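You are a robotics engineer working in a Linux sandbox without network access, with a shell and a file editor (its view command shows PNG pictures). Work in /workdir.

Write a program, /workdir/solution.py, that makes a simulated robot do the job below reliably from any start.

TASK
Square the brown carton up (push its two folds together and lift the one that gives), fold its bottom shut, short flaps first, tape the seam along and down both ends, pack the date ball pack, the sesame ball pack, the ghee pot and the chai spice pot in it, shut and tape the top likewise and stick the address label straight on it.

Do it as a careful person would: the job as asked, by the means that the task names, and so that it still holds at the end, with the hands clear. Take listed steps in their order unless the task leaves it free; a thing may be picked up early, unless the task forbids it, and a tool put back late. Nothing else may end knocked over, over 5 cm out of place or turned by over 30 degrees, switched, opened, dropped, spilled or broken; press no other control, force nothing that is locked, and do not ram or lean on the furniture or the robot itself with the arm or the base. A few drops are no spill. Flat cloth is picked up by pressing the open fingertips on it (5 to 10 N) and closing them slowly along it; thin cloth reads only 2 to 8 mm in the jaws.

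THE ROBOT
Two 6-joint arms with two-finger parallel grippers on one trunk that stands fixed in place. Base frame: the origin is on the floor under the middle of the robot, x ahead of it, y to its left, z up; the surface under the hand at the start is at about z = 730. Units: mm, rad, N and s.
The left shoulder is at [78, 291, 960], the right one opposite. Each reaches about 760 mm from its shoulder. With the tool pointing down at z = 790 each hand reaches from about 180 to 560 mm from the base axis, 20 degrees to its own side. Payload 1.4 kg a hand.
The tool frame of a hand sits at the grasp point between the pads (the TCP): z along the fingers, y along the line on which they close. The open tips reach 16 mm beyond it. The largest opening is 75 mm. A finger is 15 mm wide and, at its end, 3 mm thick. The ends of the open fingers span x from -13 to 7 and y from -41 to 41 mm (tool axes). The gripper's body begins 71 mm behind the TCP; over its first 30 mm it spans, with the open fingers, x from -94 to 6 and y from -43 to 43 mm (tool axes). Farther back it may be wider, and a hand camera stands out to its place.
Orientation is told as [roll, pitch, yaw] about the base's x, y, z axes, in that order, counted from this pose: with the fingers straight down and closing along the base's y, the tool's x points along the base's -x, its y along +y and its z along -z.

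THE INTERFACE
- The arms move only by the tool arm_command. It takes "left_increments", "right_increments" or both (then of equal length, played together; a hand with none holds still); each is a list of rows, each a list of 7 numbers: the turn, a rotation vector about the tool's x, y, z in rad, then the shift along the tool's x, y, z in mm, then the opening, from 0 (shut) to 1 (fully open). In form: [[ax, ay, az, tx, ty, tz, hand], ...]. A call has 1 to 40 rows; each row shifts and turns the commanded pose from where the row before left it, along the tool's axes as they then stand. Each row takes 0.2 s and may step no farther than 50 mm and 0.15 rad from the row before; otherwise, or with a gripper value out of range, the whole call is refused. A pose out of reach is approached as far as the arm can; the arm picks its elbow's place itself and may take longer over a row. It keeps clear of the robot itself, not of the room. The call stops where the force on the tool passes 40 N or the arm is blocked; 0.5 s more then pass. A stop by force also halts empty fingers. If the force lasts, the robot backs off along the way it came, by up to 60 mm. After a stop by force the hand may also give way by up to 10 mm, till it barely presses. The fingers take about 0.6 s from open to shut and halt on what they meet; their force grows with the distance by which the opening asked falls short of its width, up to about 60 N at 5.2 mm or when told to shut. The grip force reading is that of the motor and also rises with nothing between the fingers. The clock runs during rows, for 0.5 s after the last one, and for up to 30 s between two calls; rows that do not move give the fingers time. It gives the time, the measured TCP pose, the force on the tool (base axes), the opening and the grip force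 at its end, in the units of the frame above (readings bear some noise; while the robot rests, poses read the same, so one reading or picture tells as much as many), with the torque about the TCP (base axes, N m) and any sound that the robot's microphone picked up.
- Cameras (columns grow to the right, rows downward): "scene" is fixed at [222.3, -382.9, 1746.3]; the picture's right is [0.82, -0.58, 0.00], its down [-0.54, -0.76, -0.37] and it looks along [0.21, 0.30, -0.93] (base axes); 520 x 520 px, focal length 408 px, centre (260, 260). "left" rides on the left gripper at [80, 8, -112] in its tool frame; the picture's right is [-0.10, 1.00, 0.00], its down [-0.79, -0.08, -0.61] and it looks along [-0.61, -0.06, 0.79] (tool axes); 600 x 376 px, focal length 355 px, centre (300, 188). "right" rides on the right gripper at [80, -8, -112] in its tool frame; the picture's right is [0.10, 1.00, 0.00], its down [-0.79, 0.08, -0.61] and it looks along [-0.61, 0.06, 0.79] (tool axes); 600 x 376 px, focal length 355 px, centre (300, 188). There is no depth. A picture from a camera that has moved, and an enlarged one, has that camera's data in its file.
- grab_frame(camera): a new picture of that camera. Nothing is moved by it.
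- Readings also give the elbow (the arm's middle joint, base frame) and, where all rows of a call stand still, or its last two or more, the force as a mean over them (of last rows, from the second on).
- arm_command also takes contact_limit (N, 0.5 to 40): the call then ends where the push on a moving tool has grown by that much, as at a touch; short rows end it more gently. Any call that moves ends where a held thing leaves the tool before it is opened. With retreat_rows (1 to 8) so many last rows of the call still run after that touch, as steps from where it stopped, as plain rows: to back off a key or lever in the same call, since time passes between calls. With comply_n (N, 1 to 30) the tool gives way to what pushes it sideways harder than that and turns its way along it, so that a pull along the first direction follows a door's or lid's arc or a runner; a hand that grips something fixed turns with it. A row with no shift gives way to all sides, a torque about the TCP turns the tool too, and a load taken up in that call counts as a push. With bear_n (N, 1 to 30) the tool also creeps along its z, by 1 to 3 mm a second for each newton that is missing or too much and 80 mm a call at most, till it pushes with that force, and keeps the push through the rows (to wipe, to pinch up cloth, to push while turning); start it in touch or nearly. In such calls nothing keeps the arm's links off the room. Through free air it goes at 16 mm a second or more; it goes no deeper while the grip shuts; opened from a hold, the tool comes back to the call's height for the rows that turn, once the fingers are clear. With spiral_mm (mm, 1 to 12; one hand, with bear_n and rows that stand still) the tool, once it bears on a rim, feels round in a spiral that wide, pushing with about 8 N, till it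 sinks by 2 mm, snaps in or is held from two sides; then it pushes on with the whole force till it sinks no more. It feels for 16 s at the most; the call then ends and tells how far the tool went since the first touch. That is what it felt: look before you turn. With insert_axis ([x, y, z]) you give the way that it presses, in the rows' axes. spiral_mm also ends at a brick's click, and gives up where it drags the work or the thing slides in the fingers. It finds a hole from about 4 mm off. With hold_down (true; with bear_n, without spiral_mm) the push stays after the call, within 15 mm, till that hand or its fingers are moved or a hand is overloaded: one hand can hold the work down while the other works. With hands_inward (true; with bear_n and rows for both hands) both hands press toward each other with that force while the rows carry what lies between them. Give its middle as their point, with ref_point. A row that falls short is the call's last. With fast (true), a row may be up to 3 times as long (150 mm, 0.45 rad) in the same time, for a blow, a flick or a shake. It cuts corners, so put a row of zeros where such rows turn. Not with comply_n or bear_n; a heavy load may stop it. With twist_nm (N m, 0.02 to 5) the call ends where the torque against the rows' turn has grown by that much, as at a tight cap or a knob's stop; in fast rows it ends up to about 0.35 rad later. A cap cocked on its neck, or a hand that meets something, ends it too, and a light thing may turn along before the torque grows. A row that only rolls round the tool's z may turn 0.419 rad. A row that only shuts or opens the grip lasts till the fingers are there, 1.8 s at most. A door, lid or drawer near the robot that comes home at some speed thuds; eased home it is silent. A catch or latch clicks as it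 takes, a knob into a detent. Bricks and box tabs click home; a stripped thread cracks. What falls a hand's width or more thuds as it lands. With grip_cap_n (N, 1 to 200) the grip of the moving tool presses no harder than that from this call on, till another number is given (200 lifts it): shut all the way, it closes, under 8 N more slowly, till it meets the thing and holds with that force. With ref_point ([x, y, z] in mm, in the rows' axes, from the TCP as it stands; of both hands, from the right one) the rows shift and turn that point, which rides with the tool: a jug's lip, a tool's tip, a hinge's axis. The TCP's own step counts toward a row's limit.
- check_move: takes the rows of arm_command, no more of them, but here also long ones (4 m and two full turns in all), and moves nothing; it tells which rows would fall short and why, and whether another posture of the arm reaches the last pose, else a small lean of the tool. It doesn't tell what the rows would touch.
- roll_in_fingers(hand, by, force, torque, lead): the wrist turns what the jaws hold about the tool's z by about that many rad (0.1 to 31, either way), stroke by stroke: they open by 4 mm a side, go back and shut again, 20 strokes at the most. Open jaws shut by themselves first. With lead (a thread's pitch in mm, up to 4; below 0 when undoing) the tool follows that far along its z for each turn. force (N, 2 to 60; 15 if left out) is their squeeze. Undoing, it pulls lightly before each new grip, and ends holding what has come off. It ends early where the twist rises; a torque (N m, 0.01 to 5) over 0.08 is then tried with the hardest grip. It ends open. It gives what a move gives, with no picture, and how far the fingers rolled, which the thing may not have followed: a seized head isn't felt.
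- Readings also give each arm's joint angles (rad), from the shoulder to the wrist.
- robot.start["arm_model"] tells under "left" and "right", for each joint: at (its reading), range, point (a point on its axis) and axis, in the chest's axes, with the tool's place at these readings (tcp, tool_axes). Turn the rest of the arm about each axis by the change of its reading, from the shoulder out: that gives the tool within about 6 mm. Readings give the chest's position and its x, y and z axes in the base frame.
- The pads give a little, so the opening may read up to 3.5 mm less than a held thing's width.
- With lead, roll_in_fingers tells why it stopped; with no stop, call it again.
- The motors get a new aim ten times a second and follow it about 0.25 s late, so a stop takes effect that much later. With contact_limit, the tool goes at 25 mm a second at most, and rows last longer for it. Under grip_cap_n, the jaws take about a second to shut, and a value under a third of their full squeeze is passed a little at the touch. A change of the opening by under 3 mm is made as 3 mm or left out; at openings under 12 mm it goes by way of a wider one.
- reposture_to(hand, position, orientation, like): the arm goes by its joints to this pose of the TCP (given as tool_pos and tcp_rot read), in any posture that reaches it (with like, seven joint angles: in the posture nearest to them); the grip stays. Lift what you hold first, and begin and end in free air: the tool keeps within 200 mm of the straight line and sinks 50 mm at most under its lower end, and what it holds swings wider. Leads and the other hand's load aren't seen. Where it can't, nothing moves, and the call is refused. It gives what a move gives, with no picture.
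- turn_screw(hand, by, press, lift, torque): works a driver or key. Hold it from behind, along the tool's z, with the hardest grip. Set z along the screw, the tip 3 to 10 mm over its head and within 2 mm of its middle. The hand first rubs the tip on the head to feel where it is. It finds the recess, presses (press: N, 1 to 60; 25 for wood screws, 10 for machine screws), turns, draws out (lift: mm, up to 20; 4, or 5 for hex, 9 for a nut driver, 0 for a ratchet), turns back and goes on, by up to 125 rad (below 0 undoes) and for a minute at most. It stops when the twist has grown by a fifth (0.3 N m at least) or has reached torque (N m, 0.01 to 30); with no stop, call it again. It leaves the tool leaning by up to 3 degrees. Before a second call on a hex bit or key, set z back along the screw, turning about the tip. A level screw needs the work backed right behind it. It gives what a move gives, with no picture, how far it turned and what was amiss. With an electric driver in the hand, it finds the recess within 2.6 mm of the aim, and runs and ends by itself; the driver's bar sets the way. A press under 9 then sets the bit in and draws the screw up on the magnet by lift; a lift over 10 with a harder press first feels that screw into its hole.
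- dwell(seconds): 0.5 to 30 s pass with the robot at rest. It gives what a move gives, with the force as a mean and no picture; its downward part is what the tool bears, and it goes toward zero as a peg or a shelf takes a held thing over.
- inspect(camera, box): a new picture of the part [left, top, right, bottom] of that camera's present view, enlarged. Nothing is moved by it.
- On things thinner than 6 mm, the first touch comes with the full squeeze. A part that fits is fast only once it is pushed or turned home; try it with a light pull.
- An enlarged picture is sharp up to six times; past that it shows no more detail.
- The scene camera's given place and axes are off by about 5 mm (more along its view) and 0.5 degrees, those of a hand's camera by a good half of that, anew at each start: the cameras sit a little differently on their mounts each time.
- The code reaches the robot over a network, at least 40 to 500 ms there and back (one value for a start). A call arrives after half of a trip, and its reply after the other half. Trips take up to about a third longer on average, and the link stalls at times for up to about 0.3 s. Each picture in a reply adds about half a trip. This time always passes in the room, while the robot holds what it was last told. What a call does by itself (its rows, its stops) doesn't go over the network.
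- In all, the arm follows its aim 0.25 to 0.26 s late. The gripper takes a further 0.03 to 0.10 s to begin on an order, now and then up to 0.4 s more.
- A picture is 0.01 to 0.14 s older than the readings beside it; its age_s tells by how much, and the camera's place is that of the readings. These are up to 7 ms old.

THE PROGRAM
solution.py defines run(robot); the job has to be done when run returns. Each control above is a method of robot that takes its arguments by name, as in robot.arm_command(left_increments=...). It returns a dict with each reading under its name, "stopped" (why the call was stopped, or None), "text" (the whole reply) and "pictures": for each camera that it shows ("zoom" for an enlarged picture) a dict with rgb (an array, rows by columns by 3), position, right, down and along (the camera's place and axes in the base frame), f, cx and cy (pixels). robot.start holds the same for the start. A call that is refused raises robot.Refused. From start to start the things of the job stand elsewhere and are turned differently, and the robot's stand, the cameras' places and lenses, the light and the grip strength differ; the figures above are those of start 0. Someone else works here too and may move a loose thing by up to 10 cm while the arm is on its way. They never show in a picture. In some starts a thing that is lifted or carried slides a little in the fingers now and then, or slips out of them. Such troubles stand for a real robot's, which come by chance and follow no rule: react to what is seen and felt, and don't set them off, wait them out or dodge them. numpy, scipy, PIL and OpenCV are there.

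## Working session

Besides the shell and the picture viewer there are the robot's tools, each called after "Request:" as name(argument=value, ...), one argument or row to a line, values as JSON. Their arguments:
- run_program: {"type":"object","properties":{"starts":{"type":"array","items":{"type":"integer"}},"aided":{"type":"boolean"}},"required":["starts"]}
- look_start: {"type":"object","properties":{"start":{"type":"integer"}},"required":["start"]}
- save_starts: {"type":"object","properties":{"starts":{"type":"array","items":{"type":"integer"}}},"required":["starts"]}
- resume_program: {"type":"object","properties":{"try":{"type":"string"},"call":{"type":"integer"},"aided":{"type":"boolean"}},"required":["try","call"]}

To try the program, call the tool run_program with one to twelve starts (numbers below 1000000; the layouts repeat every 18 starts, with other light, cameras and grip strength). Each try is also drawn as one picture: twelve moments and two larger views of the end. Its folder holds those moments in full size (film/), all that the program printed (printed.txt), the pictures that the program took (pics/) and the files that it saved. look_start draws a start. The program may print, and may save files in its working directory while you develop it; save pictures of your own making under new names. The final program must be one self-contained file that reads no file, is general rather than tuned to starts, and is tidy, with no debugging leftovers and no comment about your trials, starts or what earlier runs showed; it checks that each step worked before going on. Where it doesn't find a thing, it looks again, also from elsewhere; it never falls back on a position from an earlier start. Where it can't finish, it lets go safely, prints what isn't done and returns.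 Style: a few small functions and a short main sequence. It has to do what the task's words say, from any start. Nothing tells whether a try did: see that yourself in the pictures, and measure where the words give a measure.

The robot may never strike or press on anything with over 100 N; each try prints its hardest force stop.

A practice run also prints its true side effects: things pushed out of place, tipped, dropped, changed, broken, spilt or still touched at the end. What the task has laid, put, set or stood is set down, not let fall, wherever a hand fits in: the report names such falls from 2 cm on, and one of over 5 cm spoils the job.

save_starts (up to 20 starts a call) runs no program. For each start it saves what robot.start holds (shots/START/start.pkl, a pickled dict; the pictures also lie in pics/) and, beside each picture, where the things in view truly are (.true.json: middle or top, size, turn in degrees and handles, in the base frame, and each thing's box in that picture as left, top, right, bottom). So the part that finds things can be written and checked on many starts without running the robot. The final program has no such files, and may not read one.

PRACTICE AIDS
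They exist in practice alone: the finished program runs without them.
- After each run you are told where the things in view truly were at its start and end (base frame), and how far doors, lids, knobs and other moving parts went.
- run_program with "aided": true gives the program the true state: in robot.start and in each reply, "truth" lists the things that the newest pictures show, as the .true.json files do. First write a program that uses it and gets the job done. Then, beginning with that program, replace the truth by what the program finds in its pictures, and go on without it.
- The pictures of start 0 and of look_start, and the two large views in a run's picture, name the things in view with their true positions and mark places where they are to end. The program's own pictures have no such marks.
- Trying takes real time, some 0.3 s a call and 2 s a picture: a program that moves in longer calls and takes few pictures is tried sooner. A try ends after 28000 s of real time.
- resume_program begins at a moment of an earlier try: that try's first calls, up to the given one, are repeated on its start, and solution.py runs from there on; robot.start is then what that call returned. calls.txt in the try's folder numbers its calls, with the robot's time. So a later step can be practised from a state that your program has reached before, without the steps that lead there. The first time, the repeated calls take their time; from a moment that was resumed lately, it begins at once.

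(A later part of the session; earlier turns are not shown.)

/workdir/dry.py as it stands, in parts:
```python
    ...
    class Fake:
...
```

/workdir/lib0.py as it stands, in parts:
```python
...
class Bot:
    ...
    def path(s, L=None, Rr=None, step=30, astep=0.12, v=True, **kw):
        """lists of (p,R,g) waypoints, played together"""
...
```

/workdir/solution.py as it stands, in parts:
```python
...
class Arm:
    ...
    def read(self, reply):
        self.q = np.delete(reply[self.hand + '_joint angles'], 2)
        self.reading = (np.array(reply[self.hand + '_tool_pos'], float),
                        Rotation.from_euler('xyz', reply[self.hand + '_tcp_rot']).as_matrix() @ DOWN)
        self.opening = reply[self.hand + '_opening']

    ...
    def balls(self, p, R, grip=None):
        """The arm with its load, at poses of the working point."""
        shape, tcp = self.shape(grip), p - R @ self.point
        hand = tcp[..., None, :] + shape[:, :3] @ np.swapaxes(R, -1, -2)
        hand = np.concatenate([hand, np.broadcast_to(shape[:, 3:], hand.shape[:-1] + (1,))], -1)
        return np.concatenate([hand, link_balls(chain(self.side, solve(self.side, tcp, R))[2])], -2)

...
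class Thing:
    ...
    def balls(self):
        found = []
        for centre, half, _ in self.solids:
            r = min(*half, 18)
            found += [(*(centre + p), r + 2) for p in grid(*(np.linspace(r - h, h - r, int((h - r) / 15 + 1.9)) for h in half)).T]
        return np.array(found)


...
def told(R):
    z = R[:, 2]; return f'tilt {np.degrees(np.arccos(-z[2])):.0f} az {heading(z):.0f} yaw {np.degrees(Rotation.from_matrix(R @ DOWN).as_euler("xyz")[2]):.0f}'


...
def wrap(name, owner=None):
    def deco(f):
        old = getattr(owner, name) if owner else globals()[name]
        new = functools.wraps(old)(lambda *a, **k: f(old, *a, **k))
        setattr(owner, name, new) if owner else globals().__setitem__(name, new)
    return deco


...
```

```bash
cd /workdir && cat src/g_fold.py src/h_gun.py src/i_pack.py
```

```text
# ---------------------------------------------------------------- folding

def flap_way(bot, kind, side, angle, radius, force=0, shift=0, off=5, grip=0, both=False):
    """A fingertip on a flap's outer face."""
    carton = bot.carton
    crease, along, normal = carton.flap(kind, side, angle)
    folded = {(1, kind, s): angle for s in ((1, -1) if both else (side,))}
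    return dict(p=carton.centre + crease + radius * along + shift * carton.axes[:, 1 - kind] + off * normal,
                force=-force * normal, grip=grip, boxes=bot.boxes('carton') + carton.boxes(folded))


def straddle(carton, side, tilts, lean=0):
    """Tool axes whose fingers close across the carton, the +y finger toward one long wall."""
    return carton.axes @ Rz(90 - 90 * side) @ Rx(-lean) @ Ry(-np.array(tilts)) @ DOWN


def back_off(bot, *arms, by=50):
    bot.relax(*arms)
    bot.move({arm: [dict(p=arm.goal[0] - by * arm.goal[1][:, 2])] for arm in arms}, 15)


def crease_short_flap(bot, pusher):
    """Bend a short flap in while the other hand pins the lying carton. Between the long flaps it keeps the carton square."""
    carton, holder = bot.carton, bot.right if pusher is bot.left else bot.left

    def plan():
        for arm in bot.arms:
            arm.use(TIP)
        tilt, yaw = grid(range(0, 55, 6), range(-180, 180, 15))
        top, turns = carton.at(45 * holder.side, -79, 0), Rz(yaw) @ Ry(-tilt) @ DOWN
        pin = [dict(p=top + h * EZ, force=-f * EZ, bear=EZ * (f > 0), grip=.7, boxes=bot.boxes(), turns=turns,
                    cost=abs(turns[:, :, 1] @ carton.axes[:, 2]) * 3) for h, f in ((45, 0), (5, 0), (0, 8), (0, 18))]
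        orient(holder, pin, steady=50)
        others = holder.room(pin[-1]['p'], pin[-1]['R'], pin[-1]['force'], .7)
        push = [dict(flap_way(bot, SHORT, pusher.side, a, 55, min(2.3 * i, 4.5), 20, 4 if i else 25), others=others)
                for i, a in enumerate((0, 0, 12, 24, 36, 48, 60, 72))]
        orient(pusher, push)
        return {holder: pin, pusher: push}
    plans = approach(bot, carton, plan)
    bot.follow({holder: plans[holder][1:]})
    pin, along = plans[holder][-1], pusher.side * carton.axes[:, 0]
    bot.follow({pusher: plans[pusher][1:], holder: [dict(p=pin['p'] + 6 * along, force=pin['force'] - .4 * (way['force'] @ along) * along, bear=EZ)
                                                    for way in plans[pusher][1:]]})
    bot.relax(pusher)
    bot.move({pusher: [dict(way, force=0) for way in plans[pusher][-2::-1]]}, 15)
    back_off(bot, holder)
    carton.angles[1, SHORT, pusher.side] = 36
    bot.park()


def fold_short_flaps(bot):
    """Fold both at once; a crease springs back, so they go far beyond level."""
    carton = bot.carton

    def plan():
        plans, start = {}, max(min(carton.angles[1, SHORT, side] for side in (1, -1)) - 8, 0)
        for arm, end in ((bot.left, 100), (bot.right, 160)):
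            arm.use(TIP)
            angles = [start, start, *np.linspace(start + 6, 98, 8), *np.linspace(98, end, 5)[1:]]
            plans[arm] = [flap_way(bot, SHORT, arm.side, a, 55, min(2 * i, 4.5), off=5 if i else 24, both=True)
                          for i, a in enumerate(angles)]
        return orient_pair(plans)
    plans = approach(bot, carton, plan)
    bot.follow({arm: ways[1:] for arm, ways in plans.items()})
    bot.relax(*plans)
    bot.move({arm: [dict(way, force=0) for way in ways[:4:-1]] for arm, ways in plans.items()}, 12)
    back_off(bot, *plans)
    carton.angles.update({(1, SHORT, 1): 56, (1, SHORT, -1): 92})


LONG_ANGLES = 0, 0, 8, 18, 30, 45, 60, 75, 88


def fold_near_flap(bot):
    """The left hand holds its short flap down and backs the far wall, while the right one folds the near long flap."""
    carton, (left, right) = bot.carton, bot.arms

    def plan():
        left.use(finger(-1, 62))
        brace = [dict(flap_way(bot, SHORT, 1, a, 35, f, -15, off, 62 / 75), boxes=bot.boxes('carton'))
                 for a, f, off in ((60, 0, 30), (60, 0, 30), (65, 1, 4), (85, 3, 3), (102, 5, 3))]
        orient(left, brace, straddle(carton, -1, range(30, 65, 5)))
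        for way, back in zip(brace, (75, 0)):
            way['p'] = way['p'] - back * way['R'][:, 2] - 8 * carton.axes[:, 1]
        return {left: brace}
    bot.park(right)
    brace, across = approach(bot, carton, plan)[left], carton.axes[:, 1]
    bot.follow({left: brace[1:]})
    carton.angles[1, SHORT, 1] = 100
    right.use(finger(-1, 66))
    near = [dict(flap_way(bot, LONG, 1, a, 57, min(3 * i, 7), 62, 4 if i else 22, 66 / 75), others=bot.other(right))
            for i, a in enumerate(LONG_ANGLES)]
    orient(right, near, straddle(carton, 1, range(-30, 45, 5), 20))
    bot.start({right: near})
    bot.follow({right: near[1:], left: [dict(force=brace[-1]['force'] - (way['force'] @ across) * across) for way in near[1:]]})
    carton.angles[1, LONG, 1] = 88


def fold_far_flap(bot):
    """The right hand holds the near flap down and backs the near wall, while the left one folds the far long flap."""
    carton, (left, right) = bot.carton, bot.arms
    across = carton.axes[:, 1]
    right.trim = np.zeros(6)
    for radius in (50, 43, 36):
        right.use(finger(-1, radius + 8))
        bot.go(right, 4, **flap_way(bot, LONG, 1, 90, radius, 11, 62, 2, (radius + 8) / 75))
    bot.relax(left)
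    bot.go(left, p=left.goal[0] - 95 * left.goal[1][:, 2] - 6 * across)
    carton.angles[1, SHORT, 1] = 88
    left.use(TIP)
    far = [flap_way(bot, LONG, -1, a, 60, min(2.6 * i, 7.5), 62, 5 if i else 24) for i, a in enumerate(LONG_ANGLES)]
    brace = [dict(force=-11 * EZ - (way['force'] @ across) * across, bear=EZ) for way in far]
    for way, mate in zip(far, brace):
        way['others'] = right.room(*right.goal, mate['force'])
    orient(left, far)
    bot.start({left: far})
    bot.follow({left: far[1:], right: brace[1:]})
    bot.relax(left, right)
    bot.move({arm: [dict(p=arm.goal[0] + 65 * EZ - 30 * arm.side * across)] for arm in bot.arms}, 10)
    carton.angles.update({(1, LONG, side): 46 for side in (1, -1)})


# ---------------------------------------------------------------- picking and placing

def hold(arm, thing, at, turn):
    """Note that the TCP holds a thing at this point of it, with these axes."""
    balls = thing.balls()
    arm.grasp = at, turn
    arm.held = np.column_stack([(balls[:, :3] - at) @ turn, balls[:, 3]])
    arm.mass, arm.centre = thing.mass, (thing.heavy - at) @ turn


def let_go(arm):
    arm.mass, arm.held = 0, np.zeros((0, 4))


ROLL, ROLLER = np.array([35.5, 8.5, 0]), np.array([141.5, -50.5, 0])
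FOREHAND = np.array([-52, -16.5, -2]), Ry(-45) @ DOWN
BACKHAND = np.array([-44, -16.5, -2]), Ry(-14) @ Rz(180) @ DOWN


def pick_gun(bot, at, turn):
    right, gun = bot.right, bot.things['tape gun']
    right.use(np.zeros(3))
    ways = approach(bot, gun, lambda: {right: [dict(p=gun.centre + gun.axes @ at + h * EZ, R=gun.axes @ turn, grip=55 / 75)
                                               for h in (75, 25, 0)]})[right]
    bot.follow({right: ways[1:]}, 1.5, 12)
    bot.go(right, grip=0)
    if not 17 < right.opening < 26:
        raise Failed('the tape gun is not in the fingers')
    del bot.things[gun.name]
    hold(right, gun, at, turn)
    right.force, right.trim = 9.81 * gun.mass * -EZ, np.zeros(6)
    bot.go(right, 10, p=ways[-1]['p'] + 30 * EZ, force=0)
    bot.go(right, p=ways[-1]['p'] + 90 * EZ)
    return gun


def place_gun(bot, gun, pose):
    right, (at, turn) = bot.right, bot.right.grasp
    gun.pose = pose
    p = gun.centre + gun.axes @ at
    right.use(np.zeros(3))
    bot.travel(right, p + 70 * EZ, gun.axes @ turn)
    bot.follow({right: [dict(p=p + 12 * EZ)]}, 1.5, 12)
    bot.go(right, 4, p=p - 2 * EZ)
    let_go(right)
    bot.go(right, 4)
    bot.go(right, grip=55 / 75)
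    bot.go(right, 15, p=p + 80 * EZ)
    bot.things[gun.name] = gun


def turn_gun(bot):
    """The wrist cannot take the gun backhand as it lies; lay it anew where it can."""
    right, gun = bot.right, bot.things['tape gun']
    right.use(np.zeros(3))
    dx, dy, yaw = grid(range(-80, 21, 20), range(-40, 161, 20), range(20, 90, 5))
    axes = Rz(yaw)
    centres = gun.centre + gun.axes @ ROLL + np.column_stack([dx, dy, 0 * dx]) - axes @ ROLL
    cost = np.hypot(dx, dy) / 150 + yaw / 100
    for at, turn in (FOREHAND, BACKHAND):
        hold(right, gun, at, turn)
        for h in (0, 90):
            p, R = centres + axes @ at + h * EZ, axes @ turn
            cost += risk(right.margin(p, R), right.slack(R, p, bot.boxes(gun.name, 'table')) - 25 - 50 * (h == 0))
    let_go(right)
    place_gun(bot, pick_gun(bot, *FOREHAND), np.append(centres[cost.argmin()], yaw[cost.argmin()]))


def return_gun(bot):
    place_gun(bot, pick_gun(bot, *FOREHAND), bot.gun_home)


# ---------------------------------------------------------------- taping

LEG = 48
TAPE_IN = ((-160, -LEG, 184), (-134, -LEG, 184), (-126, -LEG, 184, (2, 0)), *((-126, z, 184, (5, 0)) for z in (-LEG, -28, -8)),
           (-126, 6, 182, (.5, 0)), (-122, 18, 178), (-102, 17, 172), (-102, 12, 172, (0, -2)),
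           *((x, 12, 170, (0, -8)) for x in (-102, -75, -45, -20)))
TAPE_OUT = (*((x, 12, 165 - x / 4, (0, -7)) for x in (10, 40, 70, 102)), (104, 12, 140, (0, -1)), (118, 16, 136), (132, 10, 130),
            (132, -8, 126), (126, -8, 124, (-2, 0)), *((126, z, 124, (-4.5, 0)) for z in (-8, -28, -LEG)),
            (126, -LEG, 124, (-1, 0)), (150, -LEG, 128), (190, 10 - LEG, 135), (225, 25 - LEG, 140))


def gun_way(centre, axes, x, z, pitch, push=(0, 0)):
    """The roller's axle over the seam: x from the carton's middle, z from its top; the push along both."""
    force = axes @ [push[0], 0, push[1]]
    return dict(p=centre + axes @ [x, 0, HALF_HEIGHT + z], R=axes @ frame(arc(pitch, EZ, -EX), EY) @ BACKHAND[1],
                force=force, bear=force / max(norm(push), 1e-9))


def choose_station(bot):
    """Where the carton is to stand: the gun must get round it, and the left hand into it."""
    right = bot.right
    hold(right, bot.things['tape gun'], *BACKHAND)
    right.use((ROLLER - BACKHAND[0]) @ BACKHAND[1])

    def cost(centres, yaw):
        total = 2 * np.maximum(129 - yaw, 0) ** 2 + abs(yaw - 130)
        for stop, z in itertools.product((TAPE_IN[0], TAPE_IN[3], TAPE_IN[10], TAPE_OUT[3], TAPE_OUT[11]), (52, 126)):
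            way = gun_way(centres + z * EZ, Rz(yaw), *stop)
            total += 15 * risk(right.margin(way['p'], way['R'], way['force']),
                               right.slack(way['R'], way['p'], bot.boxes('carton', 'tape gun', 'table')))
        return total
    bot.station = np.array(best_spot(bot, (114, 79), range(121, 140, 3), cost))
    let_go(right)


def hold_flaps(bot, others):
    """Press both long flaps shut with the left hand's open fingers."""
    carton, left = bot.carton, bot.left
    left.use(TIP)
    ways = [dict(p=carton.at(60, 0, HALF_HEIGHT + h), force=-f * EZ, bear=EZ * (f > 0), grip=g / 75, boxes=bot.boxes('carton'), others=others)
            for h, f, g in ((70, 0, 75), (40, 1, 75), (25, 6, 66), (12, 12, 54), (0, 18, 46))]
    orient(left, ways, straddle(carton, -1, range(20, 70, 5)), 50)
    return {left: ways}


def press_top(bot, others):
    """Hold the carton down with the left hand's shut fingers, beside the seam."""
    carton, left = bot.carton, bot.left
    x, y, k = grid((-10, 25, 60), (-62,), range(len(TURNS)))
    way = dict(p=carton.centre + np.column_stack([x, y, HALF_HEIGHT + 1 + 0 * x]) @ carton.axes.T, turns=TURNS[k.astype(int)],
               force=-13 * EZ, bear=EZ, grip=0, boxes=bot.boxes(), others=others)
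    orient(left, [way])
    bot.travel(left, way['p'] + 25 * EZ, way['R'], 0)
    bot.follow({left: [dict(p=way['p'] + 4 * EZ), dict(way, force=-6 * EZ), way]})


def tape_seam(bot):
    """Up the right end, along the seam and down the left end; then draw the gun off, which cuts the tape."""
    carton, (left, right) = bot.carton, bot.arms
    bot.park(left)
    gun = pick_gun(bot, *BACKHAND)
    right.use((ROLLER - right.grasp[0]) @ right.grasp[1])

    def ways(stops):
        return [gun_way(carton.centre, carton.axes, *stop) for stop in stops]

    def swept(stops):
        return np.vstack([right.room(way['p'], way['R'], way['force']) for way in ways(stops)])
    bot.follow({left: approach(bot, carton, lambda: hold_flaps(bot, swept(TAPE_IN[-2:])))[left][1:]})
    carton.angles.update({(1, kind, side): 90 for kind in (SHORT, LONG) for side in (1, -1)})
    bot.heard = []
    bot.start({right: ways(TAPE_IN)})
    bot.follow({right: ways(TAPE_IN)}, 3, 5)
    back_off(bot, left, by=80)
    press_top(bot, swept(TAPE_OUT[:-2:2]))
    bot.follow({right: ways(TAPE_OUT)}, 3, 5)
    back_off(bot, left)
    bot.park(left)
    place_gun(bot, gun, gun.pose)
    bot.park(right)


# ---------------------------------------------------------------- packing

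FLOOR = -44


def stow_ways(bot, thing, at, turn, xs, y, floor, yaws):
    """Down between the flaps, leaning as the hand needs room; at the end the thing is almost level."""
    carton, ways = bot.carton, []
    length, width, height = thing.size
    boxes = bot.boxes('carton', 'table', thing.name) + carton.boxes()[:8]
    for h in (130 - floor + 15, 110 - floor * .75, 75 - floor * .5, 40 - floor * .25, 25, 0):
        free = h / 160
        leans = np.linspace(-1, 1, 5)
        x, dy, lean, pitch, yaw = grid(xs, (0, -y * free / 2), leans * (13 + 12 * free), leans * (450 / length + 4 + 22 * free), yaws)
        axes = carton.axes @ Rx(lean) @ Ry(pitch) @ Rz(yaw)
        low = abs(axes[:, 2]) @ thing.size / 2
        centres = carton.centre + np.column_stack([x, y + dy, floor + low + h]) @ carton.axes.T
        ways.append(dict(p=centres + axes @ at, turns=axes @ turn, boxes=boxes, grip=(width + 3) / 75,
                         cost=(low - height / 2) / (4 if h == 0 else 40)))
    return ways


def plan_packing(bot, thing, side, floor):
    """The hold that serves both to take a thing and to stow it."""
    left, plans = bot.left, []
    length, width, height = thing.size
    round_ = length == width
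    left.use(np.zeros(3))
    for tilt in ((0, 15, 30, 42) if round_ else (25, 32, 39, 46)):
        turn = Ry(-tilt) @ DOWN
        at = np.array([0 if round_ else length / 2 - 14, 0, height / 2 - 19]) - turn @ TIP * [not round_, 0, 1]
        axes = thing.axes @ Rz(np.arange(0, 360, 15 if round_ else 180))
        take = [dict(p=thing.centre + axes @ at + h * EZ, turns=axes @ turn, grip=(width + 20) / 75, boxes=bot.boxes(thing.name, 'board'))
                for h in (60, 0)]
        cost = orient(left, take, steady=50)
        hold(left, thing, at, turn)
        stow = stow_ways(bot, thing, at, turn, (0, 20, 40) if round_ else (-22, -12, 0), 32 * side, floor,
                         range(0, 360, 20) if round_ else (176, 180, 184))
        plans.append((cost + orient(left, stow), take, stow, (at, turn)))
        let_go(left)
    return min(plans, key=lambda plan: plan[0])[1:]


def pack(bot, name):
    """The packs go side by side on the floor, the pots on them."""
    left, carton, thing, number = bot.left, bot.carton, bot.things[name], GOODS.index(name)
    floor, width, chosen = FLOOR + 38 * (number > 1), thing.size[1], {}

    def plan():
        take, chosen['stow'], chosen['hold'] = plan_packing(bot, thing, (1, -1)[number % 2], floor)
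        return {left: take}
    bot.follow({left: approach(bot, thing, plan)[left][1:]}, 1.5, 12)
    stow, (at, turn) = chosen['stow'], chosen['hold']
    bot.move({left: [dict(grip=0), {}, {}]}, grip_cap_n=18)
    if abs(left.opening - width) > 5:
        raise Failed(f'the {name} is not in the fingers')
    del bot.things[name]
    hold(left, thing, at, turn)
    bot.go(left, 15, p=left.goal[0] + 70 * EZ)
    bot.travel(left, stow[0]['p'], stow[0]['R'])
    bot.follow({left: [dict(way, grip=0) for way in stow]}, 2.5, 12)
    let_go(left)
    axes = left.goal[1] @ turn.T
    thing.pose = np.r_[(left.goal[0] - axes @ at)[:2], carton.centre[2] + floor + thing.size[2] / 2, heading(axes[:, 0])]
    bot.move({left: [dict(grip=(width + 12) / 75), {}, {}]}, grip_cap_n=200)
    bot.follow({left: [dict(p=way['p'], R=way['R']) for way in stow[-2::-1]]}, 5, 12)
    bot.things[name] = thing


def pull_packs(bot):
    """Draw both packs toward the left end, where the hand had no room for them, so that the right flap can fold in."""
    carton, left = bot.carton, bot.left
    left.use(TIP)
    tilt, yaw = grid(range(30, 60, 4), (176, 180, 184))
    boxes = bot.boxes('carton', 'table', *GOODS[:2]) + carton.boxes()[:8]
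    stops = ((-90, 150), (-95, 100), (-99, 50), (-101, 5), (-101, -24), (-84, -24), (-68, -24), (-76, -20), (-80, 20), (-85, 80), (-85, 150))
    ways = [dict(p=carton.at(x, 0, z), grip=56 / 75, boxes=boxes) for x, z in stops]
    orient(left, ways, carton.axes @ Rz(yaw) @ Ry(-tilt) @ DOWN)
    bot.start({left: ways})
    bot.follow({left: ways[1:]}, 2.5, 12)
    for name, side in zip(GOODS, (1, -1)):
        bot.things[name].pose = np.append(carton.at(8, 32 * side, FLOOR + 19), carton.pose[3])
```

```bash
cd /workdir && cat src/j_label.py src/k_main.py src/z_dev.py; cat dry.py
```

```text
# ---------------------------------------------------------------- the label

PINCHED = 13                 # how far the fingertips reach onto the label's end
LABEL_SIDE = -31             # from the seam to the label's middle


def label_turn(way, pitch, skew, roll):
    """Tool axes for holding a label that runs this way and slopes down by `pitch`; it bends only about its width."""
    return Rz(way) @ Ry(pitch) @ Rz(skew) @ Ry(-90) @ Rz(roll) @ DOWN


def plan_label(bot, label):
    carton, left, plans = bot.carton, bot.left, []
    seam, boxes = -carton.axes[:, 0], bot.boxes()
    end, far = label.centre + (PINCHED - 57) * label.axes[:, 0], carton.at(-52, LABEL_SIDE, HALF_HEIGHT)
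    for pitch, skew, roll in zip(*grid((8, 16, 24, 32), range(-60, 16, 15), (90, -90))):
        R = label_turn(label.pose[3], pitch, skew, roll)
        take = [dict(p=end - d * R[:, 2] + h * EZ, R=R, grip=.36, boxes=boxes) for d, h in ((40, 6), (15, 0), (0, 0))]
        R = label_turn(heading(seam), 30, skew, roll)
        lay = [dict(p=far - (114 - PINCHED) * arc(slope, seam, -EZ) + h * EZ, R=R, grip=0, boxes=boxes)
               for slope, h in ((38, 22), (38, 0), (28, 0), (17, 0), (6, 0))]
        cost = pitch / 12 + sum(risk(left.margin(w['p'], w['R']), left.slack(**w)) for w in (take[0], take[-1], lay[0], lay[-1]))
        plans.append((cost, take, lay))
    return min(plans, key=lambda plan: plan[0])[1:]


def dab(bot, spots):
    """Press the label on with the right fingertips, spot by spot; wiping would drag the carton along."""
    carton, right = bot.carton, bot.right
    right.use(TIP)
    ways = [dict(p=carton.at(x, LABEL_SIDE + y, HALF_HEIGHT + 1 + h), force=-f * EZ, bear=EZ * (f > 0), grip=0,
                 boxes=bot.boxes(), others=bot.other(right)) for x, y in spots for h, f in ((14, 0), (0, 8))]
    orient(right, ways, steady=30)
    bot.travel(right, ways[0]['p'] + 20 * EZ, ways[0]['R'], 0)
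    for above, on in zip(ways[::2], ways[1::2]):
        if right.force.any():
            bot.go(right, 6, p=right.goal[0] + 14 * EZ, force=0)
        bot.follow({right: [above]})
        bot.go(right, 5, **on)


def stick_label(bot):
    left, label, chosen = bot.left, bot.things['label'], {}
    label.solids = label.solids[:1]
    left.use(TIP)

    def plan():
        take, chosen['lay'] = plan_label(bot, label)
        return {left: take}
    take, lay = approach(bot, label, plan)[left], chosen['lay']
    bot.follow({left: take[1:]}, 1.5)
    bot.go(left, grip=0)
    bot.move({left: [dict(p=take[-1]['p'] + h * EZ - d * label.axes[:, 0]) for d, h in ((3, 20), (12, 50), (25, 95))]}, 5)
    left.held = np.array([(*(TIP + (d * label.axes @ Ry(10)[:, 0]) @ take[0]['R']), 30) for d in (30, 60, 85)])
    bot.start({left: lay})
    let_go(left)
    bot.follow({left: lay[1:]}, 2, 5)
    dab(bot, [(-42, 0), (-10, 0)])
    bot.go(left, p=left.goal[0] + 6 * EZ, grip=12 / 75)
    bot.follow({left: [dict(p=left.goal[0] - d * left.goal[1][:, 2]) for d in (15, 30, 45)]}, 3, 4)
    bot.park(left)
    back_off(bot, bot.right, by=20)
    dab(bot, [(20, 0), (46, 24), (46, -24), (0, -24), (-42, -24), (-42, 24), (0, 24)])
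    back_off(bot, bot.right)
    bot.park()


# ---------------------------------------------------------------- the job

def relook(bot):
    bot.park()
    return locate(bot, bot.carton)


SHUT = [('fold the short flaps', fold_short_flaps), ('look', relook), ('fold the near flap', fold_near_flap), ('fold the far flap', fold_far_flap),
        ('look', relook), ('straighten', straighten), ('tape', tape_seam), ('look', relook)]
STEPS = [('find the things', survey), ('square the carton', square), ('choose', choose_station), ('lay ready', lay_ready),
         ('crease left', lambda bot: crease_short_flap(bot, bot.left)), ('crease right', lambda bot: crease_short_flap(bot, bot.right)),
         ('stand up', stand_up), ('turn gun', turn_gun), *SHUT, ('turn over', turn_over), ('straighten', straighten),
         *((name, functools.partial(pack, name=name)) for name in GOODS[:2]), ('pull', pull_packs),
         *((name, functools.partial(pack, name=name)) for name in GOODS[2:]), *SHUT, ('gun back', return_gun), ('look', relook), ('label', stick_label)]


# ================================================================ development harness
import sys, types, pickle, time, traceback, glob, json
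from PIL import Image
np.set_printoptions(precision=1, suppress=True, linewidth=200)
DRY, VERBOSE = False, 1
LOG = {'m': 9, 's': 999}


class Proxy:
    def __init__(s, robot):
        s.robot, s.start, s.n, s.Refused, s.truth, s.last = robot, robot.start, 0, robot.Refused, robot.start.get('truth'), robot.start
        s.known = {t['name']: t for t in s.truth or []}

    def __getattr__(s, name):
        def call(**k):
            r = getattr(s.robot, name)(**k); s.n += 1
            if r.get('pictures'):
                s.truth = r.get('truth'); s.known.update({t['name']: t for t in s.truth or []})
            if name == 'arm_command':
                s.last = r
                for l in r['text'].split('\n'):
                    if l and not l.startswith(('clock', 'left_', 'right_', 'chest', 'left joints', 'right joints', 'stops so far')) and l.strip() != 'heard: rip':
                        print('  !!', s.n, l[:150])
            return r
        return call


def register():
    m = types.ModuleType('sol'); m.__dict__.update(globals()); sys.modules['sol'] = m
    mine = Bot.__module__
    for v in list(globals().values()):
        if isinstance(v, type) and v.__module__ == mine: v.__module__ = 'sol'


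def keep(bot, k):
    d = {k: v for k, v in bot.__dict__.items() if k != 'robot'}
    pickle.dump((d, bot.robot.n, k), open(f'ck{k}.pkl', 'wb'))


def restore(robot, f):
    bot = Bot.__new__(Bot); d, n, k = pickle.load(open('/workdir/runs/' + f, 'rb'))
    bot.__dict__.update(d); bot.robot = Proxy(robot); bot.robot.n = n
    return bot, k


def told(R):
    z = R[:, 2]; return f'tilt {np.degrees(np.arccos(-z[2])):.0f} az {heading(z):.0f} yaw {np.degrees(Rotation.from_matrix(R @ DOWN).as_euler("xyz")[2]):.0f}'


def show(bot, *arms, tag=''):
    for a in arms:
        p, R = a.pose(); print('   ', bot.robot.n, tag, a.hand[0], p, 'e', p - a.goal[0], np.degrees(rotvec(R @ a.goal[1].T)), 'F', a.felt(), 'o', a.opening)


def report(arm, ways):
    for w in ways:
        print('   ', arm.hand[0], w['p'], told(w['R']), f"m {arm.margin(w['p'], w['R'], w.get('force', np.zeros(3))):.2f} s {arm.slack(**w):.0f}")


def marked(bot, v):
    im = np.ascontiguousarray(v.picture['rgb']).copy()
    for a in bot.arms:
        tcp, R = a.tool()
        for s in (1, -1):
            P = tcp + np.array([(x, s * (a.opening / 2 + y), z) for x, y, z in ((5, 7, -8), (3, 3, 16), (-9, 3, 16), (-32, 7, -8))]) @ R.T
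            if ((P - v.position) @ v.axes[:, 2]).min() > 20: cv2.polylines(im, [np.int32(v.project(P) * 16)], False, (0, 255, 255), 1, cv2.LINE_AA, 4)
    return im


def peek(bot, name=None, P=None, size=520):
    if DRY: return
    P = np.array(P if P is not None else bot.carton.centre + 30 * EZ if 'carton' in bot.things else (450, -150, 800), float)
    v = View(bot.scene, *bot.scene_camera(bot.scene)); (x, y), k = v.project(P), size / 2 * v.scale(P)
    p = bot.robot.inspect(camera='scene', box=[int(max(0, x - k)), int(max(0, y - k)), int(min(520, x + k)), int(min(520, y + k))])['pictures']['zoom']
    if name: Image.fromarray(marked(bot, View(p, *bot.scene_camera(p)))).save(name + '.png')
    state(bot, name or '')


def handpic(bot, arm, name):
    if not DRY: Image.fromarray(marked(bot, bot.hand_view(arm))).save(name + '.png')


def true_carton(bot):
    c = bot.carton; T = {t['name'][13:]: t for t in bot.robot.truth or [] if t['name'].startswith('brown carton')}
    A, B, F = [], [], []
    for w, (kind, side) in dict(front=(1, -1), back=(1, 1), left=(0, -1), right=(0, 1)).items():
        for e, end in dict(bottom=-1, top=1).items():
            t = T.get(f'{w} {e} flap')
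            if t: A.append(np.eye(3)[kind] * side * WALLS[kind] + end * HINGES[kind] * EZ); B.append(t['pivot']); F.append((A[-1], t['now']))
        t = T.get(f'{w} wall' if w != 'front' else '')
        if t: A.append(np.eye(3)[kind] * side * WALLS[kind]); B.append(t['centre'])
    if len(A) < 4 or np.linalg.svd(np.array(A) - np.mean(A, 0))[1][1] < 20: return
    A, B = np.array(A), np.array(B); best = None
    for m in (1, -1):
        R, res = Rotation.align_vectors(B - B.mean(0), (A - A.mean(0)) * [m, 1, 1])
        res += .01 * norm(B.mean(0) - R.apply(A.mean(0) * [m, 1, 1]) - c.centre)
        if best is None or res < best[0] - 1e-6: best = res, R.as_matrix(), m
    res, R, m = best; centre = B.mean(0) - R @ (A.mean(0) * [m, 1, 1])
    S = np.diag(np.sign(np.diag(R.T @ c.axes))); S[1, 1] = S[0, 0] * S[2, 2]; angles = {}
    for a, now in F:
        v = S @ (a * [m, 1, 1]); kind = int(v[1] != 0); angles[int(np.sign(v[2])), kind, int(np.sign(v[kind]))] = now
    return centre, R @ S, angles, T.get('left wall', T.get('right wall', {})).get('now')


def state(bot, tag=''):
    if DRY or not bot.robot.truth or 'carton' not in bot.things: return
    if not isinstance(bot.carton, Carton):
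        print('  T', bot.robot.n, tag, [(t['name'][13:17], t.get('now', (t.get('centre'), t.get('yaw')))) for t in bot.robot.truth if t['name'] in ('brown carton', 'brown carton left wall')]); return
    x = true_carton(bot)
    if not x: return
    centre, R, A, wall = x; c = bot.carton
    f = lambda e: ' '.join(f'{A[e, k, s]:.0f}' if (e, k, s) in A else '?' for k in (0, 1) for s in (1, -1))
    o = f'  T {bot.robot.n} {tag} c{np.round(centre).astype(int)} d{np.round((centre - c.centre) @ Rz(c.pose[3])).astype(int)} r{np.round(np.degrees(rotvec(R @ c.axes.T))).astype(int)} w{wall} up[{f(1)}] dn[{f(-1)}]'
    for t in bot.robot.truth:
        if t['name'].endswith(('pack', 'pot', 'address label')) and 'centre' in t:
            p = (np.array(t['centre']) - centre) @ R
            if abs(p[0]) < 130 and abs(p[1]) < 90 and abs(p[2]) < 100:
                o += f"\n       {t['name'][:5]} {np.round(p).astype(int)} y{round((t['yaw'] - heading(R[:, 0]) + 45) % 90 - 45)} t{t['tilt']}"
    print(o)


def wrap(name, owner=None):
    def deco(f):
        old = getattr(owner, name) if owner else globals()[name]
        new = functools.wraps(old)(lambda *a, **k: f(old, *a, **k))
        setattr(owner, name, new) if owner else globals().__setitem__(name, new)
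    return deco


@wrap('glance')
def _(old, bot, thing, arms=(), reach=110, turn=None):
    if DRY: return [None]
    before = thing.pose; r = old(bot, thing, arms, reach, turn)
    o = f'  see {bot.robot.n} {thing.name[:6]} sure {LOG["sure"]:.1f} {np.round(LOG["pose"]).astype(int)} moved {np.round(LOG["pose"] - before).astype(int)}'
    t = [t for t in bot.robot.known.values() if t['name'] in (thing.name, 'address ' + thing.name, 'order ' + thing.name) and 'centre' in t]
    if t and thing.name != 'leaflet': o += f" true-seen {np.round(t[0]['centre'] - LOG['pose'][:3]).astype(int)} {(t[0]['yaw'] - LOG['pose'][3] + 45) % 90 - 45:.0f}"
    if VERBOSE > 0 or not r: print(o + ('' if r else ' NOT FOUND'))
    if thing.name == 'carton' and VERBOSE > 0: state(bot)
    return r


@wrap('fit')
def _(old, views, thing, reach, turn):
    LOG['pose'], LOG['sure'] = r = old(views, thing, reach, turn)
    if not DRY:
        LOG['k'] = LOG.get('k', 0) + 1; tiles = []
        for v in views:
            im = np.ascontiguousarray(v.picture['rgb']).copy(); im[v.free == 0] //= 2
            for corners, _ in thing.faces:
                P = corners @ Rz(r[0][3]).T + r[0][:3]
                if ((P - v.position) @ v.axes[:, 2]).min() > 20: cv2.polylines(im, [np.int32(v.project(P) * 16)], True, (0, 255, 0), 1, cv2.LINE_AA, 4)
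            tiles.append(cv2.resize(im, (int(im.shape[1] * 400 / im.shape[0]), 400), interpolation=cv2.INTER_AREA))
        Image.fromarray(np.hstack(tiles)).save(f"fit{LOG['n']().robot.n}.jpg", quality=88)
    return r


@wrap('adjust')
def _(old, bot, prints, matches):
    r = old(bot, prints, matches); print('  cal', [len(m) for m in matches.values()], f'rms {r:.2f}')
    for a in bot.arms: print('     ', np.degrees(a.errors[:6]), a.errors[6:9], np.degrees(a.errors[9:11]))
    return r


@wrap('move', Bot)
def _(old, bot, plans, *a, **k):
    for arm, ways in plans.items():
        for w in ways:
            if 'R' in w and 'p' in w:
                m = float(arm.margin(w['p'], w['R'], w.get('force', arm.force) * np.ones(3)))
                if m < LOG['m']: LOG['m'], LOG['mw'] = m, arm.hand[0] + str(np.round(w['p']).astype(int))
                if 'boxes' in w:
                    s = float(arm.slack(**dict(w, force=w.get('force', arm.force) * np.ones(3))))
                    if s < LOG['s']: LOG['s'], LOG['sw'] = s, arm.hand[0] + str(np.round(w['p']).astype(int))
    r = old(bot, plans, *a, **k)
    if VERBOSE > 1: show(bot, *plans)
    return r


@wrap('route')
def _(old, arm, p, R, boxes, others):
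    ways = old(arm, p, R, boxes, others); at, turn = (np.array([w[k] for w in ways]) for k in 'pR'); balls = arm.balls(at, turn)
    g = np.minimum(gaps(balls, boxes).min(-1), gaps(balls, (), others).min(-1) + 25)[:-1]
    if len(g) and g.min() < LOG.get('g', 999): LOG['g'], LOG['gw'] = g.min(), arm.hand[0] + str(np.round(at[g.argmin()]).astype(int))
    return ways


def steps(robot, first=0, last=99, ck=None, pics=True, before=None):
    register()
    bot, first = restore(robot, ck) if ck else (Bot(Proxy(robot)), first)
    LOG['n'] = lambda: bot
    if before: before(bot)
    for k, (name, step) in list(enumerate(STEPS))[first:last + 1]:
        keep(bot, k); LOG.update(m=9, s=999, g=999, mw='', sw='', gw=''); t, n = time.process_time(), bot.robot.n
        try:
            step(bot); ok = True
        except Failed as e:
            print('  FAILED', e, [f'{f.name}:{f.lineno}' for f in traceback.extract_tb(e.__traceback__) if f.name not in ('<lambda>', '_')][1:]); ok = False
            show(bot, *bot.arms)
        except Exception:
            print(traceback.format_exc()[-900:]); ok = False
        flag = '<<<' if LOG['m'] < .03 or LOG['s'] < -6 or LOG['g'] < 3 else ''
        if VERBOSE >= 0 or flag or not ok:
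            print(f"#{k} {name} @{n} t{bot.robot.last.get('clock', 0):.0f} cpu {time.process_time() - t:.0f} m {LOG['m']:.2f}{LOG['mw'] * int(LOG['m'] < .06)} s {LOG['s']:.0f}{LOG['sw'] * int(LOG['s'] < 0)} g {LOG['g']:.0f}{LOG['gw'] * int(LOG['g'] < 10)} {flag}",
                  *([f'rips {bot.heard.count("rip")} snaps {bot.heard.count("snap")}'] if 'tape' in name else []))
        if (pics and name not in ('look', 'choose', 'straighten')) or not ok: peek(bot, f's{k}')
        if not ok: break
    else:
        keep(bot, k + 1); print('END', k + 1, '@', bot.robot.n)
    return bot
"""Dry run of the steps against an ideal robot; no physics.  dry.py first-last layouts..."""
import sys, pickle, numpy as np, os, time
os.chdir('/workdir'); import glob; src = ''.join(open(f).read() for f in sorted(glob.glob('src/[a-z]_*.py'))); LAY = pickle.load(open('v/lay.pkl', 'rb'))
first, last = map(int, sys.argv[1].split('-'))
for N in map(int, sys.argv[2:]):
    os.makedirs(f'/tmp/dry/{N}', exist_ok=True); os.chdir(f'/tmp/dry/{N}')
    G = {'__name__': 'dry'}; exec(compile(src, '/workdir/solution.py', 'exec'), G); G['DRY'] = True; G['VERBOSE'] = int(os.environ.get('V', 0))
    class Fake:
        Refused = KeyError
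        def __init__(s): s.start = pickle.load(open(f'/workdir/shots/{N}/start.pkl', 'rb')); s.rows = 0
        def reply(s, **k):
            bot = G['LOG']['n'](); r = dict(s.start); r['text'] = 'clock: 0'; r['stopped'] = None; r['truth'] = None
            s.rows += max([len(v) for n, v in k.items() if 'increments' in n] + [0]) + 4; r['clock'] = round(s.rows * .2)
            for a in bot.arms:
                q = a.motors(*a.goal, a.force)[0]; p, R = G['chain'](a.side, q)[:2]
                r[a.hand + '_joint angles'] = np.insert(q, 2, 0); r[a.hand + '_tool_pos'] = p; r[a.hand + '_tcp_rot'] = G['Rotation'].from_matrix(R @ G['DOWN']).as_euler('xyz')
                w = 0
                for t in bot.things.values():
                    if np.linalg.norm(t.centre - a.goal[0]) < 70 and t.name.endswith(('pack', 'pot', 'gun')): w = 22 if 'gun' in t.name else t.size[1] - 1
                r[a.hand + '_opening'] = max(75 * a.grip, w, getattr(s, a.hand + 'w') if a.mass else 0); s.__dict__[a.hand + 'w'] = r[a.hand + '_opening']
            r['pictures'] = {k: s.start['pictures']['scene'] for k in ('zoom', 'scene', 'left', 'right')}
            return r
        def __getattr__(s, n): return s.reply
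    def survey(bot):
        L, g = LAY[N], G
        for t, n in ((g['leaflet'](), 'leaflet'), (g['address_label'](), 'label'), (g['ball_pack'](g['GOODS'][0], 'purple'), 0), (g['ball_pack'](g['GOODS'][1], 'orange'), 0),
                     (g['flat_carton'](), 'flat carton'), (g['tape_gun'](), 0), (g['order_board'](), 0), (g['pot'](g['GOODS'][2], 'cream', 42, .07), 0), (g['pot'](g['GOODS'][3], 'green', 38, .04), 0)):
            t.pose = np.array(L[n or t.name], float); bot.things[t.name] = t
        bot.gun_home = bot.things['tape gun'].pose; bot.park()
    G['STEPS'][0] = 'survey', survey
    if os.path.exists('/workdir/dry_hooks.py'): exec(open('/workdir/dry_hooks.py').read(), G)
    print('=== layout', N); t = time.time()
    bot = G['steps'](Fake(), 0, last, ck=f'../../tmp/dry/{N}/ck{first}.pkl' if first else None)
    print('station', getattr(bot, 'station', None), 'real', round(time.time() - t))
```

```bash
cd /workdir && ls runs/072*/ runs/072*/film; tail -40 runs/072*/printed.txt; cat exp.py
```

```text
runs/072_start8/:
calls.txt
ck10.pkl
ck11.pkl
ck12.pkl
ck13.pkl
ck14.pkl
ck6.pkl
ck7.pkl
ck8.pkl
ck9.pkl
film
film.png
fit218.jpg
fit237.jpg
fit243.jpg
fit264.jpg
fit271.jpg
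fit318.jpg
fit323.jpg
fit390.jpg
fit397.jpg
fit407.jpg
fit412.jpg
fit424.jpg
pics
printed.txt
s10.png
s11.png
s14.png
s6.png
s7.png
s8.png
solution.py

runs/072_start8/film:
00_465s.png
01_490s.png
02_548s.png
03_587s.png
04_618s.png
05_651s.png
06_725s.png
07_766s.png
08_810s.png
09_853s.png
10_946s.png
11_978s.png
  see 271 carton sure 1.2 [ 454 -104  856  132] moved [-2 -2  0  1]
  T 271  c[ 454 -107  856] d[-2  2  0] r[0 0 4] w83.4 up[38 32 -2 -1] dn[1 -0 ? ?]
#8 fold the short flaps @257 t640 cpu 21 m 0.16 s 2 g 15 
  T 315 s8 c[ 459 -113  856] d[-10   2   0] r[0 0 4] w88.3 up[60 94 -1 -1] dn[1 -0 ? ?]
  see 318 carton sure 2.0 [ 452 -116  856  137] moved [ -1 -11   0   5]
#9 look @315 t651 cpu 1 m 0.01r[ 501 -213  980] s 999 g 26 <<<
  see 323 carton sure 1.9 [ 452 -115  856  137] moved [-1  0  0  0]
  T 323  c[ 459 -113  856] d[-5 -7  0] r[ 0  0 -1] w88.3 up[60 94 -1 -1] dn[1 ? ? 0]
#10 fold the near flap @318 t710 cpu 3 m 0.26 s -2r[393 -87 914] g 28 
  T 359 s10 c[ 462 -113  856] d[-7 -8  0] r[ 0  0 -1] w87.6 up[103 94 88 -0] dn[1 ? -1 2]
#11 fold the far flap @359 t748 cpu 2 m 0.28 s 6 g 21 
  T 386 s11 c[ 456 -120  856] d[-7  1  0] r[ 0  0 -1] w87.4 up[89 94 53 47] dn[1 ? 2 ?]
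  see 390 carton sure 1.9 [ 452 -123  856  138] moved [ 0 -8  0  0]
#12 look @386 t766 cpu 1 m 0.25 s 999 g 44 
  see 397 carton sure 1.6 [ 452 -118  856  137] moved [ 0  4  0 -1]
  T 397  c[ 456 -120  856] d[-4 -2  0] r[0 0 0] w87.4 up[89 94 53 ?] dn[1 -0 ? ?]
  see 407 carton sure 2.0 [ 434 -107  856  128] moved [-4  0  0  1]
#13 straighten @390 t816 cpu 9 m 0.20 s 8 g 30 
  see 412 tape g sure 2.3 [ 357 -506  759   24] moved [ 1  2  0 -1]
  see 424 carton sure 2.0 [ 434 -106  856  128] moved [0 0 0 0]
  T 424  c[ 443 -106  856] d[-5 -8  0] r[ 0  0 -1] w87.4 up[89 94 53 47] dn[1 ? ? ?]
  !! 464 heard: rip, rip
  !! 471 heard: rip, rip
  !! 475 heard: rip, rip
  !! 483 the left forearm leant on something, up to 5 N
  !! 484 the left forearm leant on something, up to 6 N
  !! 485 the left forearm leant on something, up to 6 N
  !! 486 the left forearm leant on something, up to 11 N
  !! 487 the left forearm leant on something, up to 11 N
  !! 502 the left upper arm leant on something, up to 9 N
  !! 503 the left upper arm leant on something, up to 15 N
  !! 504 right hand out of reach, approached as far as the arm can: row 1 (row 1: the arm would meet the other arm; short by 3.0 mm and 0.017 rad)
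  !! 504 the left upper arm leant on something, up to 14 N
  !! 505 right hand out of reach, approached as far as the arm can: row 1 (row 1: the arm would meet the other arm; short by 4.0 mm and 0.017 rad)
  !! 505 the left upper arm leant on something, up to 12 N
  FAILED a hand is held up ['tape_seam:1452', 'follow:710']
    505  l [447.2 -19.1 911.7] e [1.2 2.1 0.7] [-0.3  0.5  0.2] F [  1.9  -2.3 -13.9] o 0.0
    505  r [299.9  29.7 880.6] e [0. 0. 0.] [0. 0. 0.] F [ 0.8 -0.5 -5. ] o 21.8
#14 tape @407 t978 cpu 11 m 0.25 s 1 g 21  rips 17 snaps 0
  T 506 s14 c[ 449 -102  856] d[ -6 -15   0] r[0 0 1] w87.5 up[90 93 90 90] dn[1 ? ? 7]


def before(bot):
    bot.station = np.array([440, -110, 130.])


def run(robot):
    global VERBOSE
    VERBOSE = 1
    steps(robot, 0, 17, '066_start8/ck6.pkl', before=globals().get('before'))
```

View /workdir/runs/072_start8/film/11_978s.png

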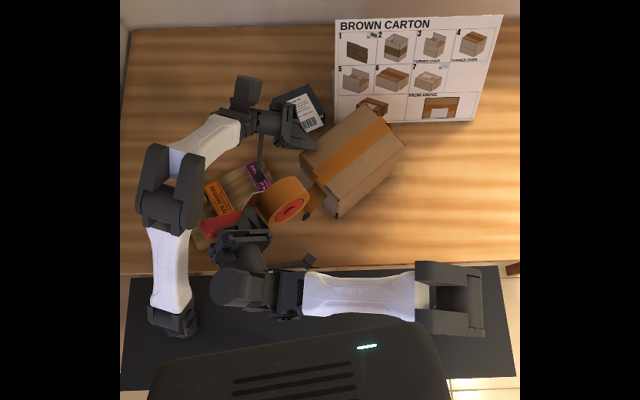

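View /workdir/runs/072_start8/s14.png

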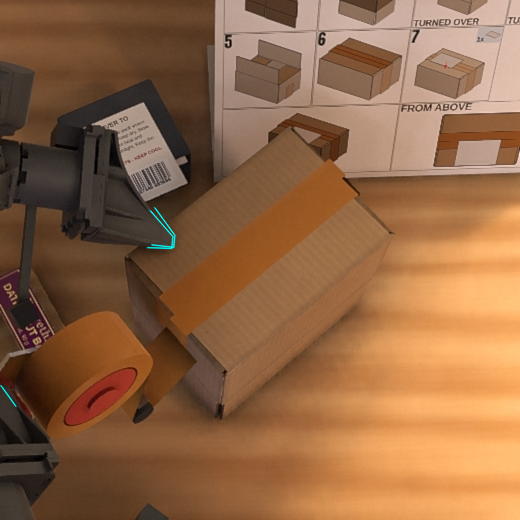

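```bash
cd /workdir && cat > dry2.py <<'E'
"""dry2.py RUN first last [hooks]: dry run from a checkpoint of a real run"""
import sys, pickle, numpy as np, os, glob, time
os.chdir('/workdir'); src = ''.join(open(f).read() for f in sorted(glob.glob('src/[a-z]_*.py')))
d = os.path.basename(sorted(glob.glob(f'runs/{sys.argv[1]}*'))[0]); first, last = map(int, sys.argv[2:4]); N = int(d.split('start')[1]) % 18
os.makedirs('/tmp/dry/x', exist_ok=True)
G = {'__name__': 'dry'}; exec(compile(src, '/workdir/solution.py', 'exec'), G); G['DRY'] = True; G['VERBOSE'] = int(os.environ.get('V', 0))
t = open('dry.py').read(); exec(t[t.index('    class Fake'):t.index('    def survey')].replace('\n    ', '\n')[4:])
if len(sys.argv) > 4: exec(open(sys.argv[4]).read(), G)
os.chdir('/tmp/dry/x')
bot = G['steps'](Fake(), 0, last, ck=f'{d}/ck{first}.pkl', before=G.get('before'))
E
cat > /tmp/h1.py <<'E'
@wrap('move', Bot)
def _(old, bot, plans, *a, **k):
    r = old(bot, plans, *a, **k)
    A, B = (arm.balls(*arm.goal) for arm in bot.arms)
    D = cdist(A[:, :3], B[:, :3]) - A[:, 3:] - B[:, 3]
    i, j = np.unravel_index(D.argmin(), D.shape)
    if D.min() < 90 and bot.right.mass: print(bot.robot.n, round(D.min()), 'L', i - len(A), A[i], 'R', j - len(B), j, B[j], 'roller', bot.right.goal[0], told(bot.left.goal[1]), np.degrees(bot.left.q))
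    return r
E
OMP_NUM_THREADS=1 python3 dry2.py 072 14 14 /tmp/h1.py
```

```text
438 82 L -33 [ 425.5  -41.  1020.3   11. ] R -40 89 [ 470.  -142.9 1042.    20. ] roller [ 461.  -142.6  922. ] tilt 45 az -52 yaw -52 [ 46.8  18.2 106.1   7.6  87.   -5.2]
439 59 L -33 [ 425.5  -41.  1020.3   11. ] R -40 89 [ 454.8 -123.1 1042.    20. ] roller [ 445.7 -122.8  922. ] tilt 45 az -52 yaw -52 [ 46.8  18.2 106.1   7.6  87.   -5.2]
440 59 L -33 [ 425.5  -41.  1020.3   11. ] R -40 89 [ 454.8 -123.1 1042.    20. ] roller [ 445.7 -122.8  922. ] tilt 45 az -52 yaw -52 [ 46.8  17.9 106.    6.2  86.8  -5.2]
442 86 L -74 [451.4 -21.1 939.8   2. ] R -16 113 [ 456.8 -125.7  965.7   20. ] roller [ 445.7 -122.8  922. ] tilt 70 az -92 yaw -7 [20.8 36.5 92.3  5.3 27.5 30.3]
443 89 L -74 [451.4 -21.1 918.8   2. ] R -12 117 [ 459.3 -129.   942.1   20. ] roller [ 445.7 -122.8  922. ] tilt 70 az -92 yaw -7 [20.8 38.6 94.1  1.4 27.5 30.3]
444 90 L -74 [451.4 -21.1 914.8   2. ] R -12 117 [ 459.3 -129.   942.1   20. ] roller [ 445.7 -122.8  922. ] tilt 70 az -92 yaw -7 [20.8 39.2 94.4  0.8 28.4 30.2]
445 90 L -74 [451.4 -21.1 914.8   2. ] R -12 117 [ 459.3 -129.   942.1   20. ] roller [ 445.7 -122.8  922. ] tilt 70 az -92 yaw -7 [20.8 39.3 94.4  1.1 29.  30. ]
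446 66 L -74 [451.4 -21.1 914.8   2. ] R -12 117 [ 439.3 -103.1  943.7   20. ] roller [427.4 -99.1 922. ] tilt 70 az -92 yaw -7 [20.8 39.3 94.4  1.1 29.  30. ]
447 47 L -76 [439.7 -19.7 912.3   2. ] R -12 117 [419.2 -77.  944.8  20. ] roller [409.1 -75.3 922. ] tilt 70 az -92 yaw -7 [20.8 39.3 94.4  1.1 29.  30. ]
448 39 L -76 [439.7 -19.7 912.3   2. ] R -12 117 [399.1 -50.9 945.6  20. ] roller [390.8 -51.6 922. ] tilt 70 az -92 yaw -7 [20.8 39.3 94.4  1.1 29.  30. ]
449 48 L -70 [440.8 -12.6 916.1   3. ] R -10 119 [379.3 -25.3 948.6  20. ] roller [371.2 -26.2 922. ] tilt 70 az -92 yaw -7 [20.8 39.3 94.4  1.1 29.  30. ]
450 48 L -70 [440.8 -12.6 916.1   3. ] R -10 119 [378.3 -23.9 948.6  20. ] roller [370.  -24.6 922. ] tilt 70 az -92 yaw -7 [20.8 39.3 94.4  1.1 29.  30. ]
451 43 L -6 [ 292.4  216.7 1130.2   44. ] R -58 71 [ 259.1  125.8 1153.9   12.5] roller [361.5 -13.5 926. ] tilt 70 az -92 yaw -7 [20.8 39.3 94.4  1.1 29.  30. ]
452 27 L -6 [ 292.4  216.7 1130.2   44. ] R -58 71 [ 236.6  155.  1128.6   12.5] roller [352.9  -2.5 920. ] tilt 70 az -92 yaw -7 [20.8 39.3 94.4  1.1 29.  30. ]
453 32 L -6 [ 292.4  216.7 1130.2   44. ] R -58 71 [ 228.   166.1 1096.4   12.5] roller [352.9  -2.5 902. ] tilt 70 az -92 yaw -7 [20.8 39.3 94.4  1.1 29.  30. ]
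454 35 L -6 [ 292.4  216.7 1130.2   44. ] R -58 71 [ 227.6  166.6 1089.    12.5] roller [356.6  -7.2 902. ] tilt 70 az -92 yaw -7 [20.8 39.3 94.4  1.1 29.  30. ]
455 35 L -6 [ 292.4  216.7 1130.2   44. ] R -58 71 [ 227.6  166.6 1089.    12.5] roller [356.6  -7.2 902. ] tilt 70 az -92 yaw -7 [20.8 39.3 94.4  1.1 29.  30. ]
456 38 L -13 [362.7 116.5 938.7  22. ] R -40 89 [311.9  62.3 969.5  20. ] roller [356.6  -7.2 882. ] tilt 70 az -92 yaw -7 [20.8 39.3 94.4  1.1 29.  30. ]
457 33 L -13 [362.7 116.5 938.7  22. ] R -40 89 [311.9  62.3 949.5  20. ] roller [356.6  -7.2 862. ] tilt 70 az -92 yaw -7 [20.8 39.3 94.4  1.1 29.  30. ]
458 33 L -13 [362.7 116.5 938.7  22. ] R -40 89 [311.9  62.3 949.5  20. ] roller [356.6  -7.2 862. ] tilt 70 az -92 yaw -7 [20.8 39.3 94.4  1.1 29.  30. ]
459 32 L -13 [362.7 116.5 938.7  22. ] R -32 97 [311.3  63.  941.9  20. ] roller [341.9  11.8 862. ] tilt 70 az -92 yaw -7 [20.8 39.3 94.4  1.1 29.  30. ]
460 27 L -8 [ 175.8  258.5 1080.3   44. ] R -58 71 [ 212.7  185.9 1096.9   12.5] roller [317.5  43.5 872. ] tilt 70 az -92 yaw -7 [20.8 39.3 94.4  1.1 29.  30. ]
461 6 L -7 [ 240.4  235.3 1160.6   44. ] R -58 71 [ 203.7  197.6 1126.4   12.5] roller [296.1  71.2 887. ] tilt 70 az -92 yaw -7 [20.8 39.3 94.4  1.1 29.  30. ]
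462 6 L -7 [ 240.4  235.3 1160.6   44. ] R -58 71 [ 203.7  197.6 1126.4   12.5] roller [296.1  71.2 887. ] tilt 70 az -92 yaw -7 [20.8 39.1 94.4  0.6 27.5 30.3]
463 23 L -7 [ 237.   255.9 1168.2   44. ] R -58 71 [ 203.7  197.6 1126.4   12.5] roller [296.1  71.2 887. ] tilt 70 az -92 yaw -7 [15.  36.3 92.9 15.4 24.1 18.9]
465 86 L -8 [  85.6  311.9 1118.2   44. ] R -75 54 [ 138.7  175.3 1107.5   17. ] roller [296.1  71.2 887. ] tilt 0 az 25 yaw 25 [-24.6   1.5 101.4  73.3  91.8  -1.6]
#14 tape @407 t157 cpu 7 m 0.25 s 1 g 19  rips 0 snaps 0
END 15 @ 473
```

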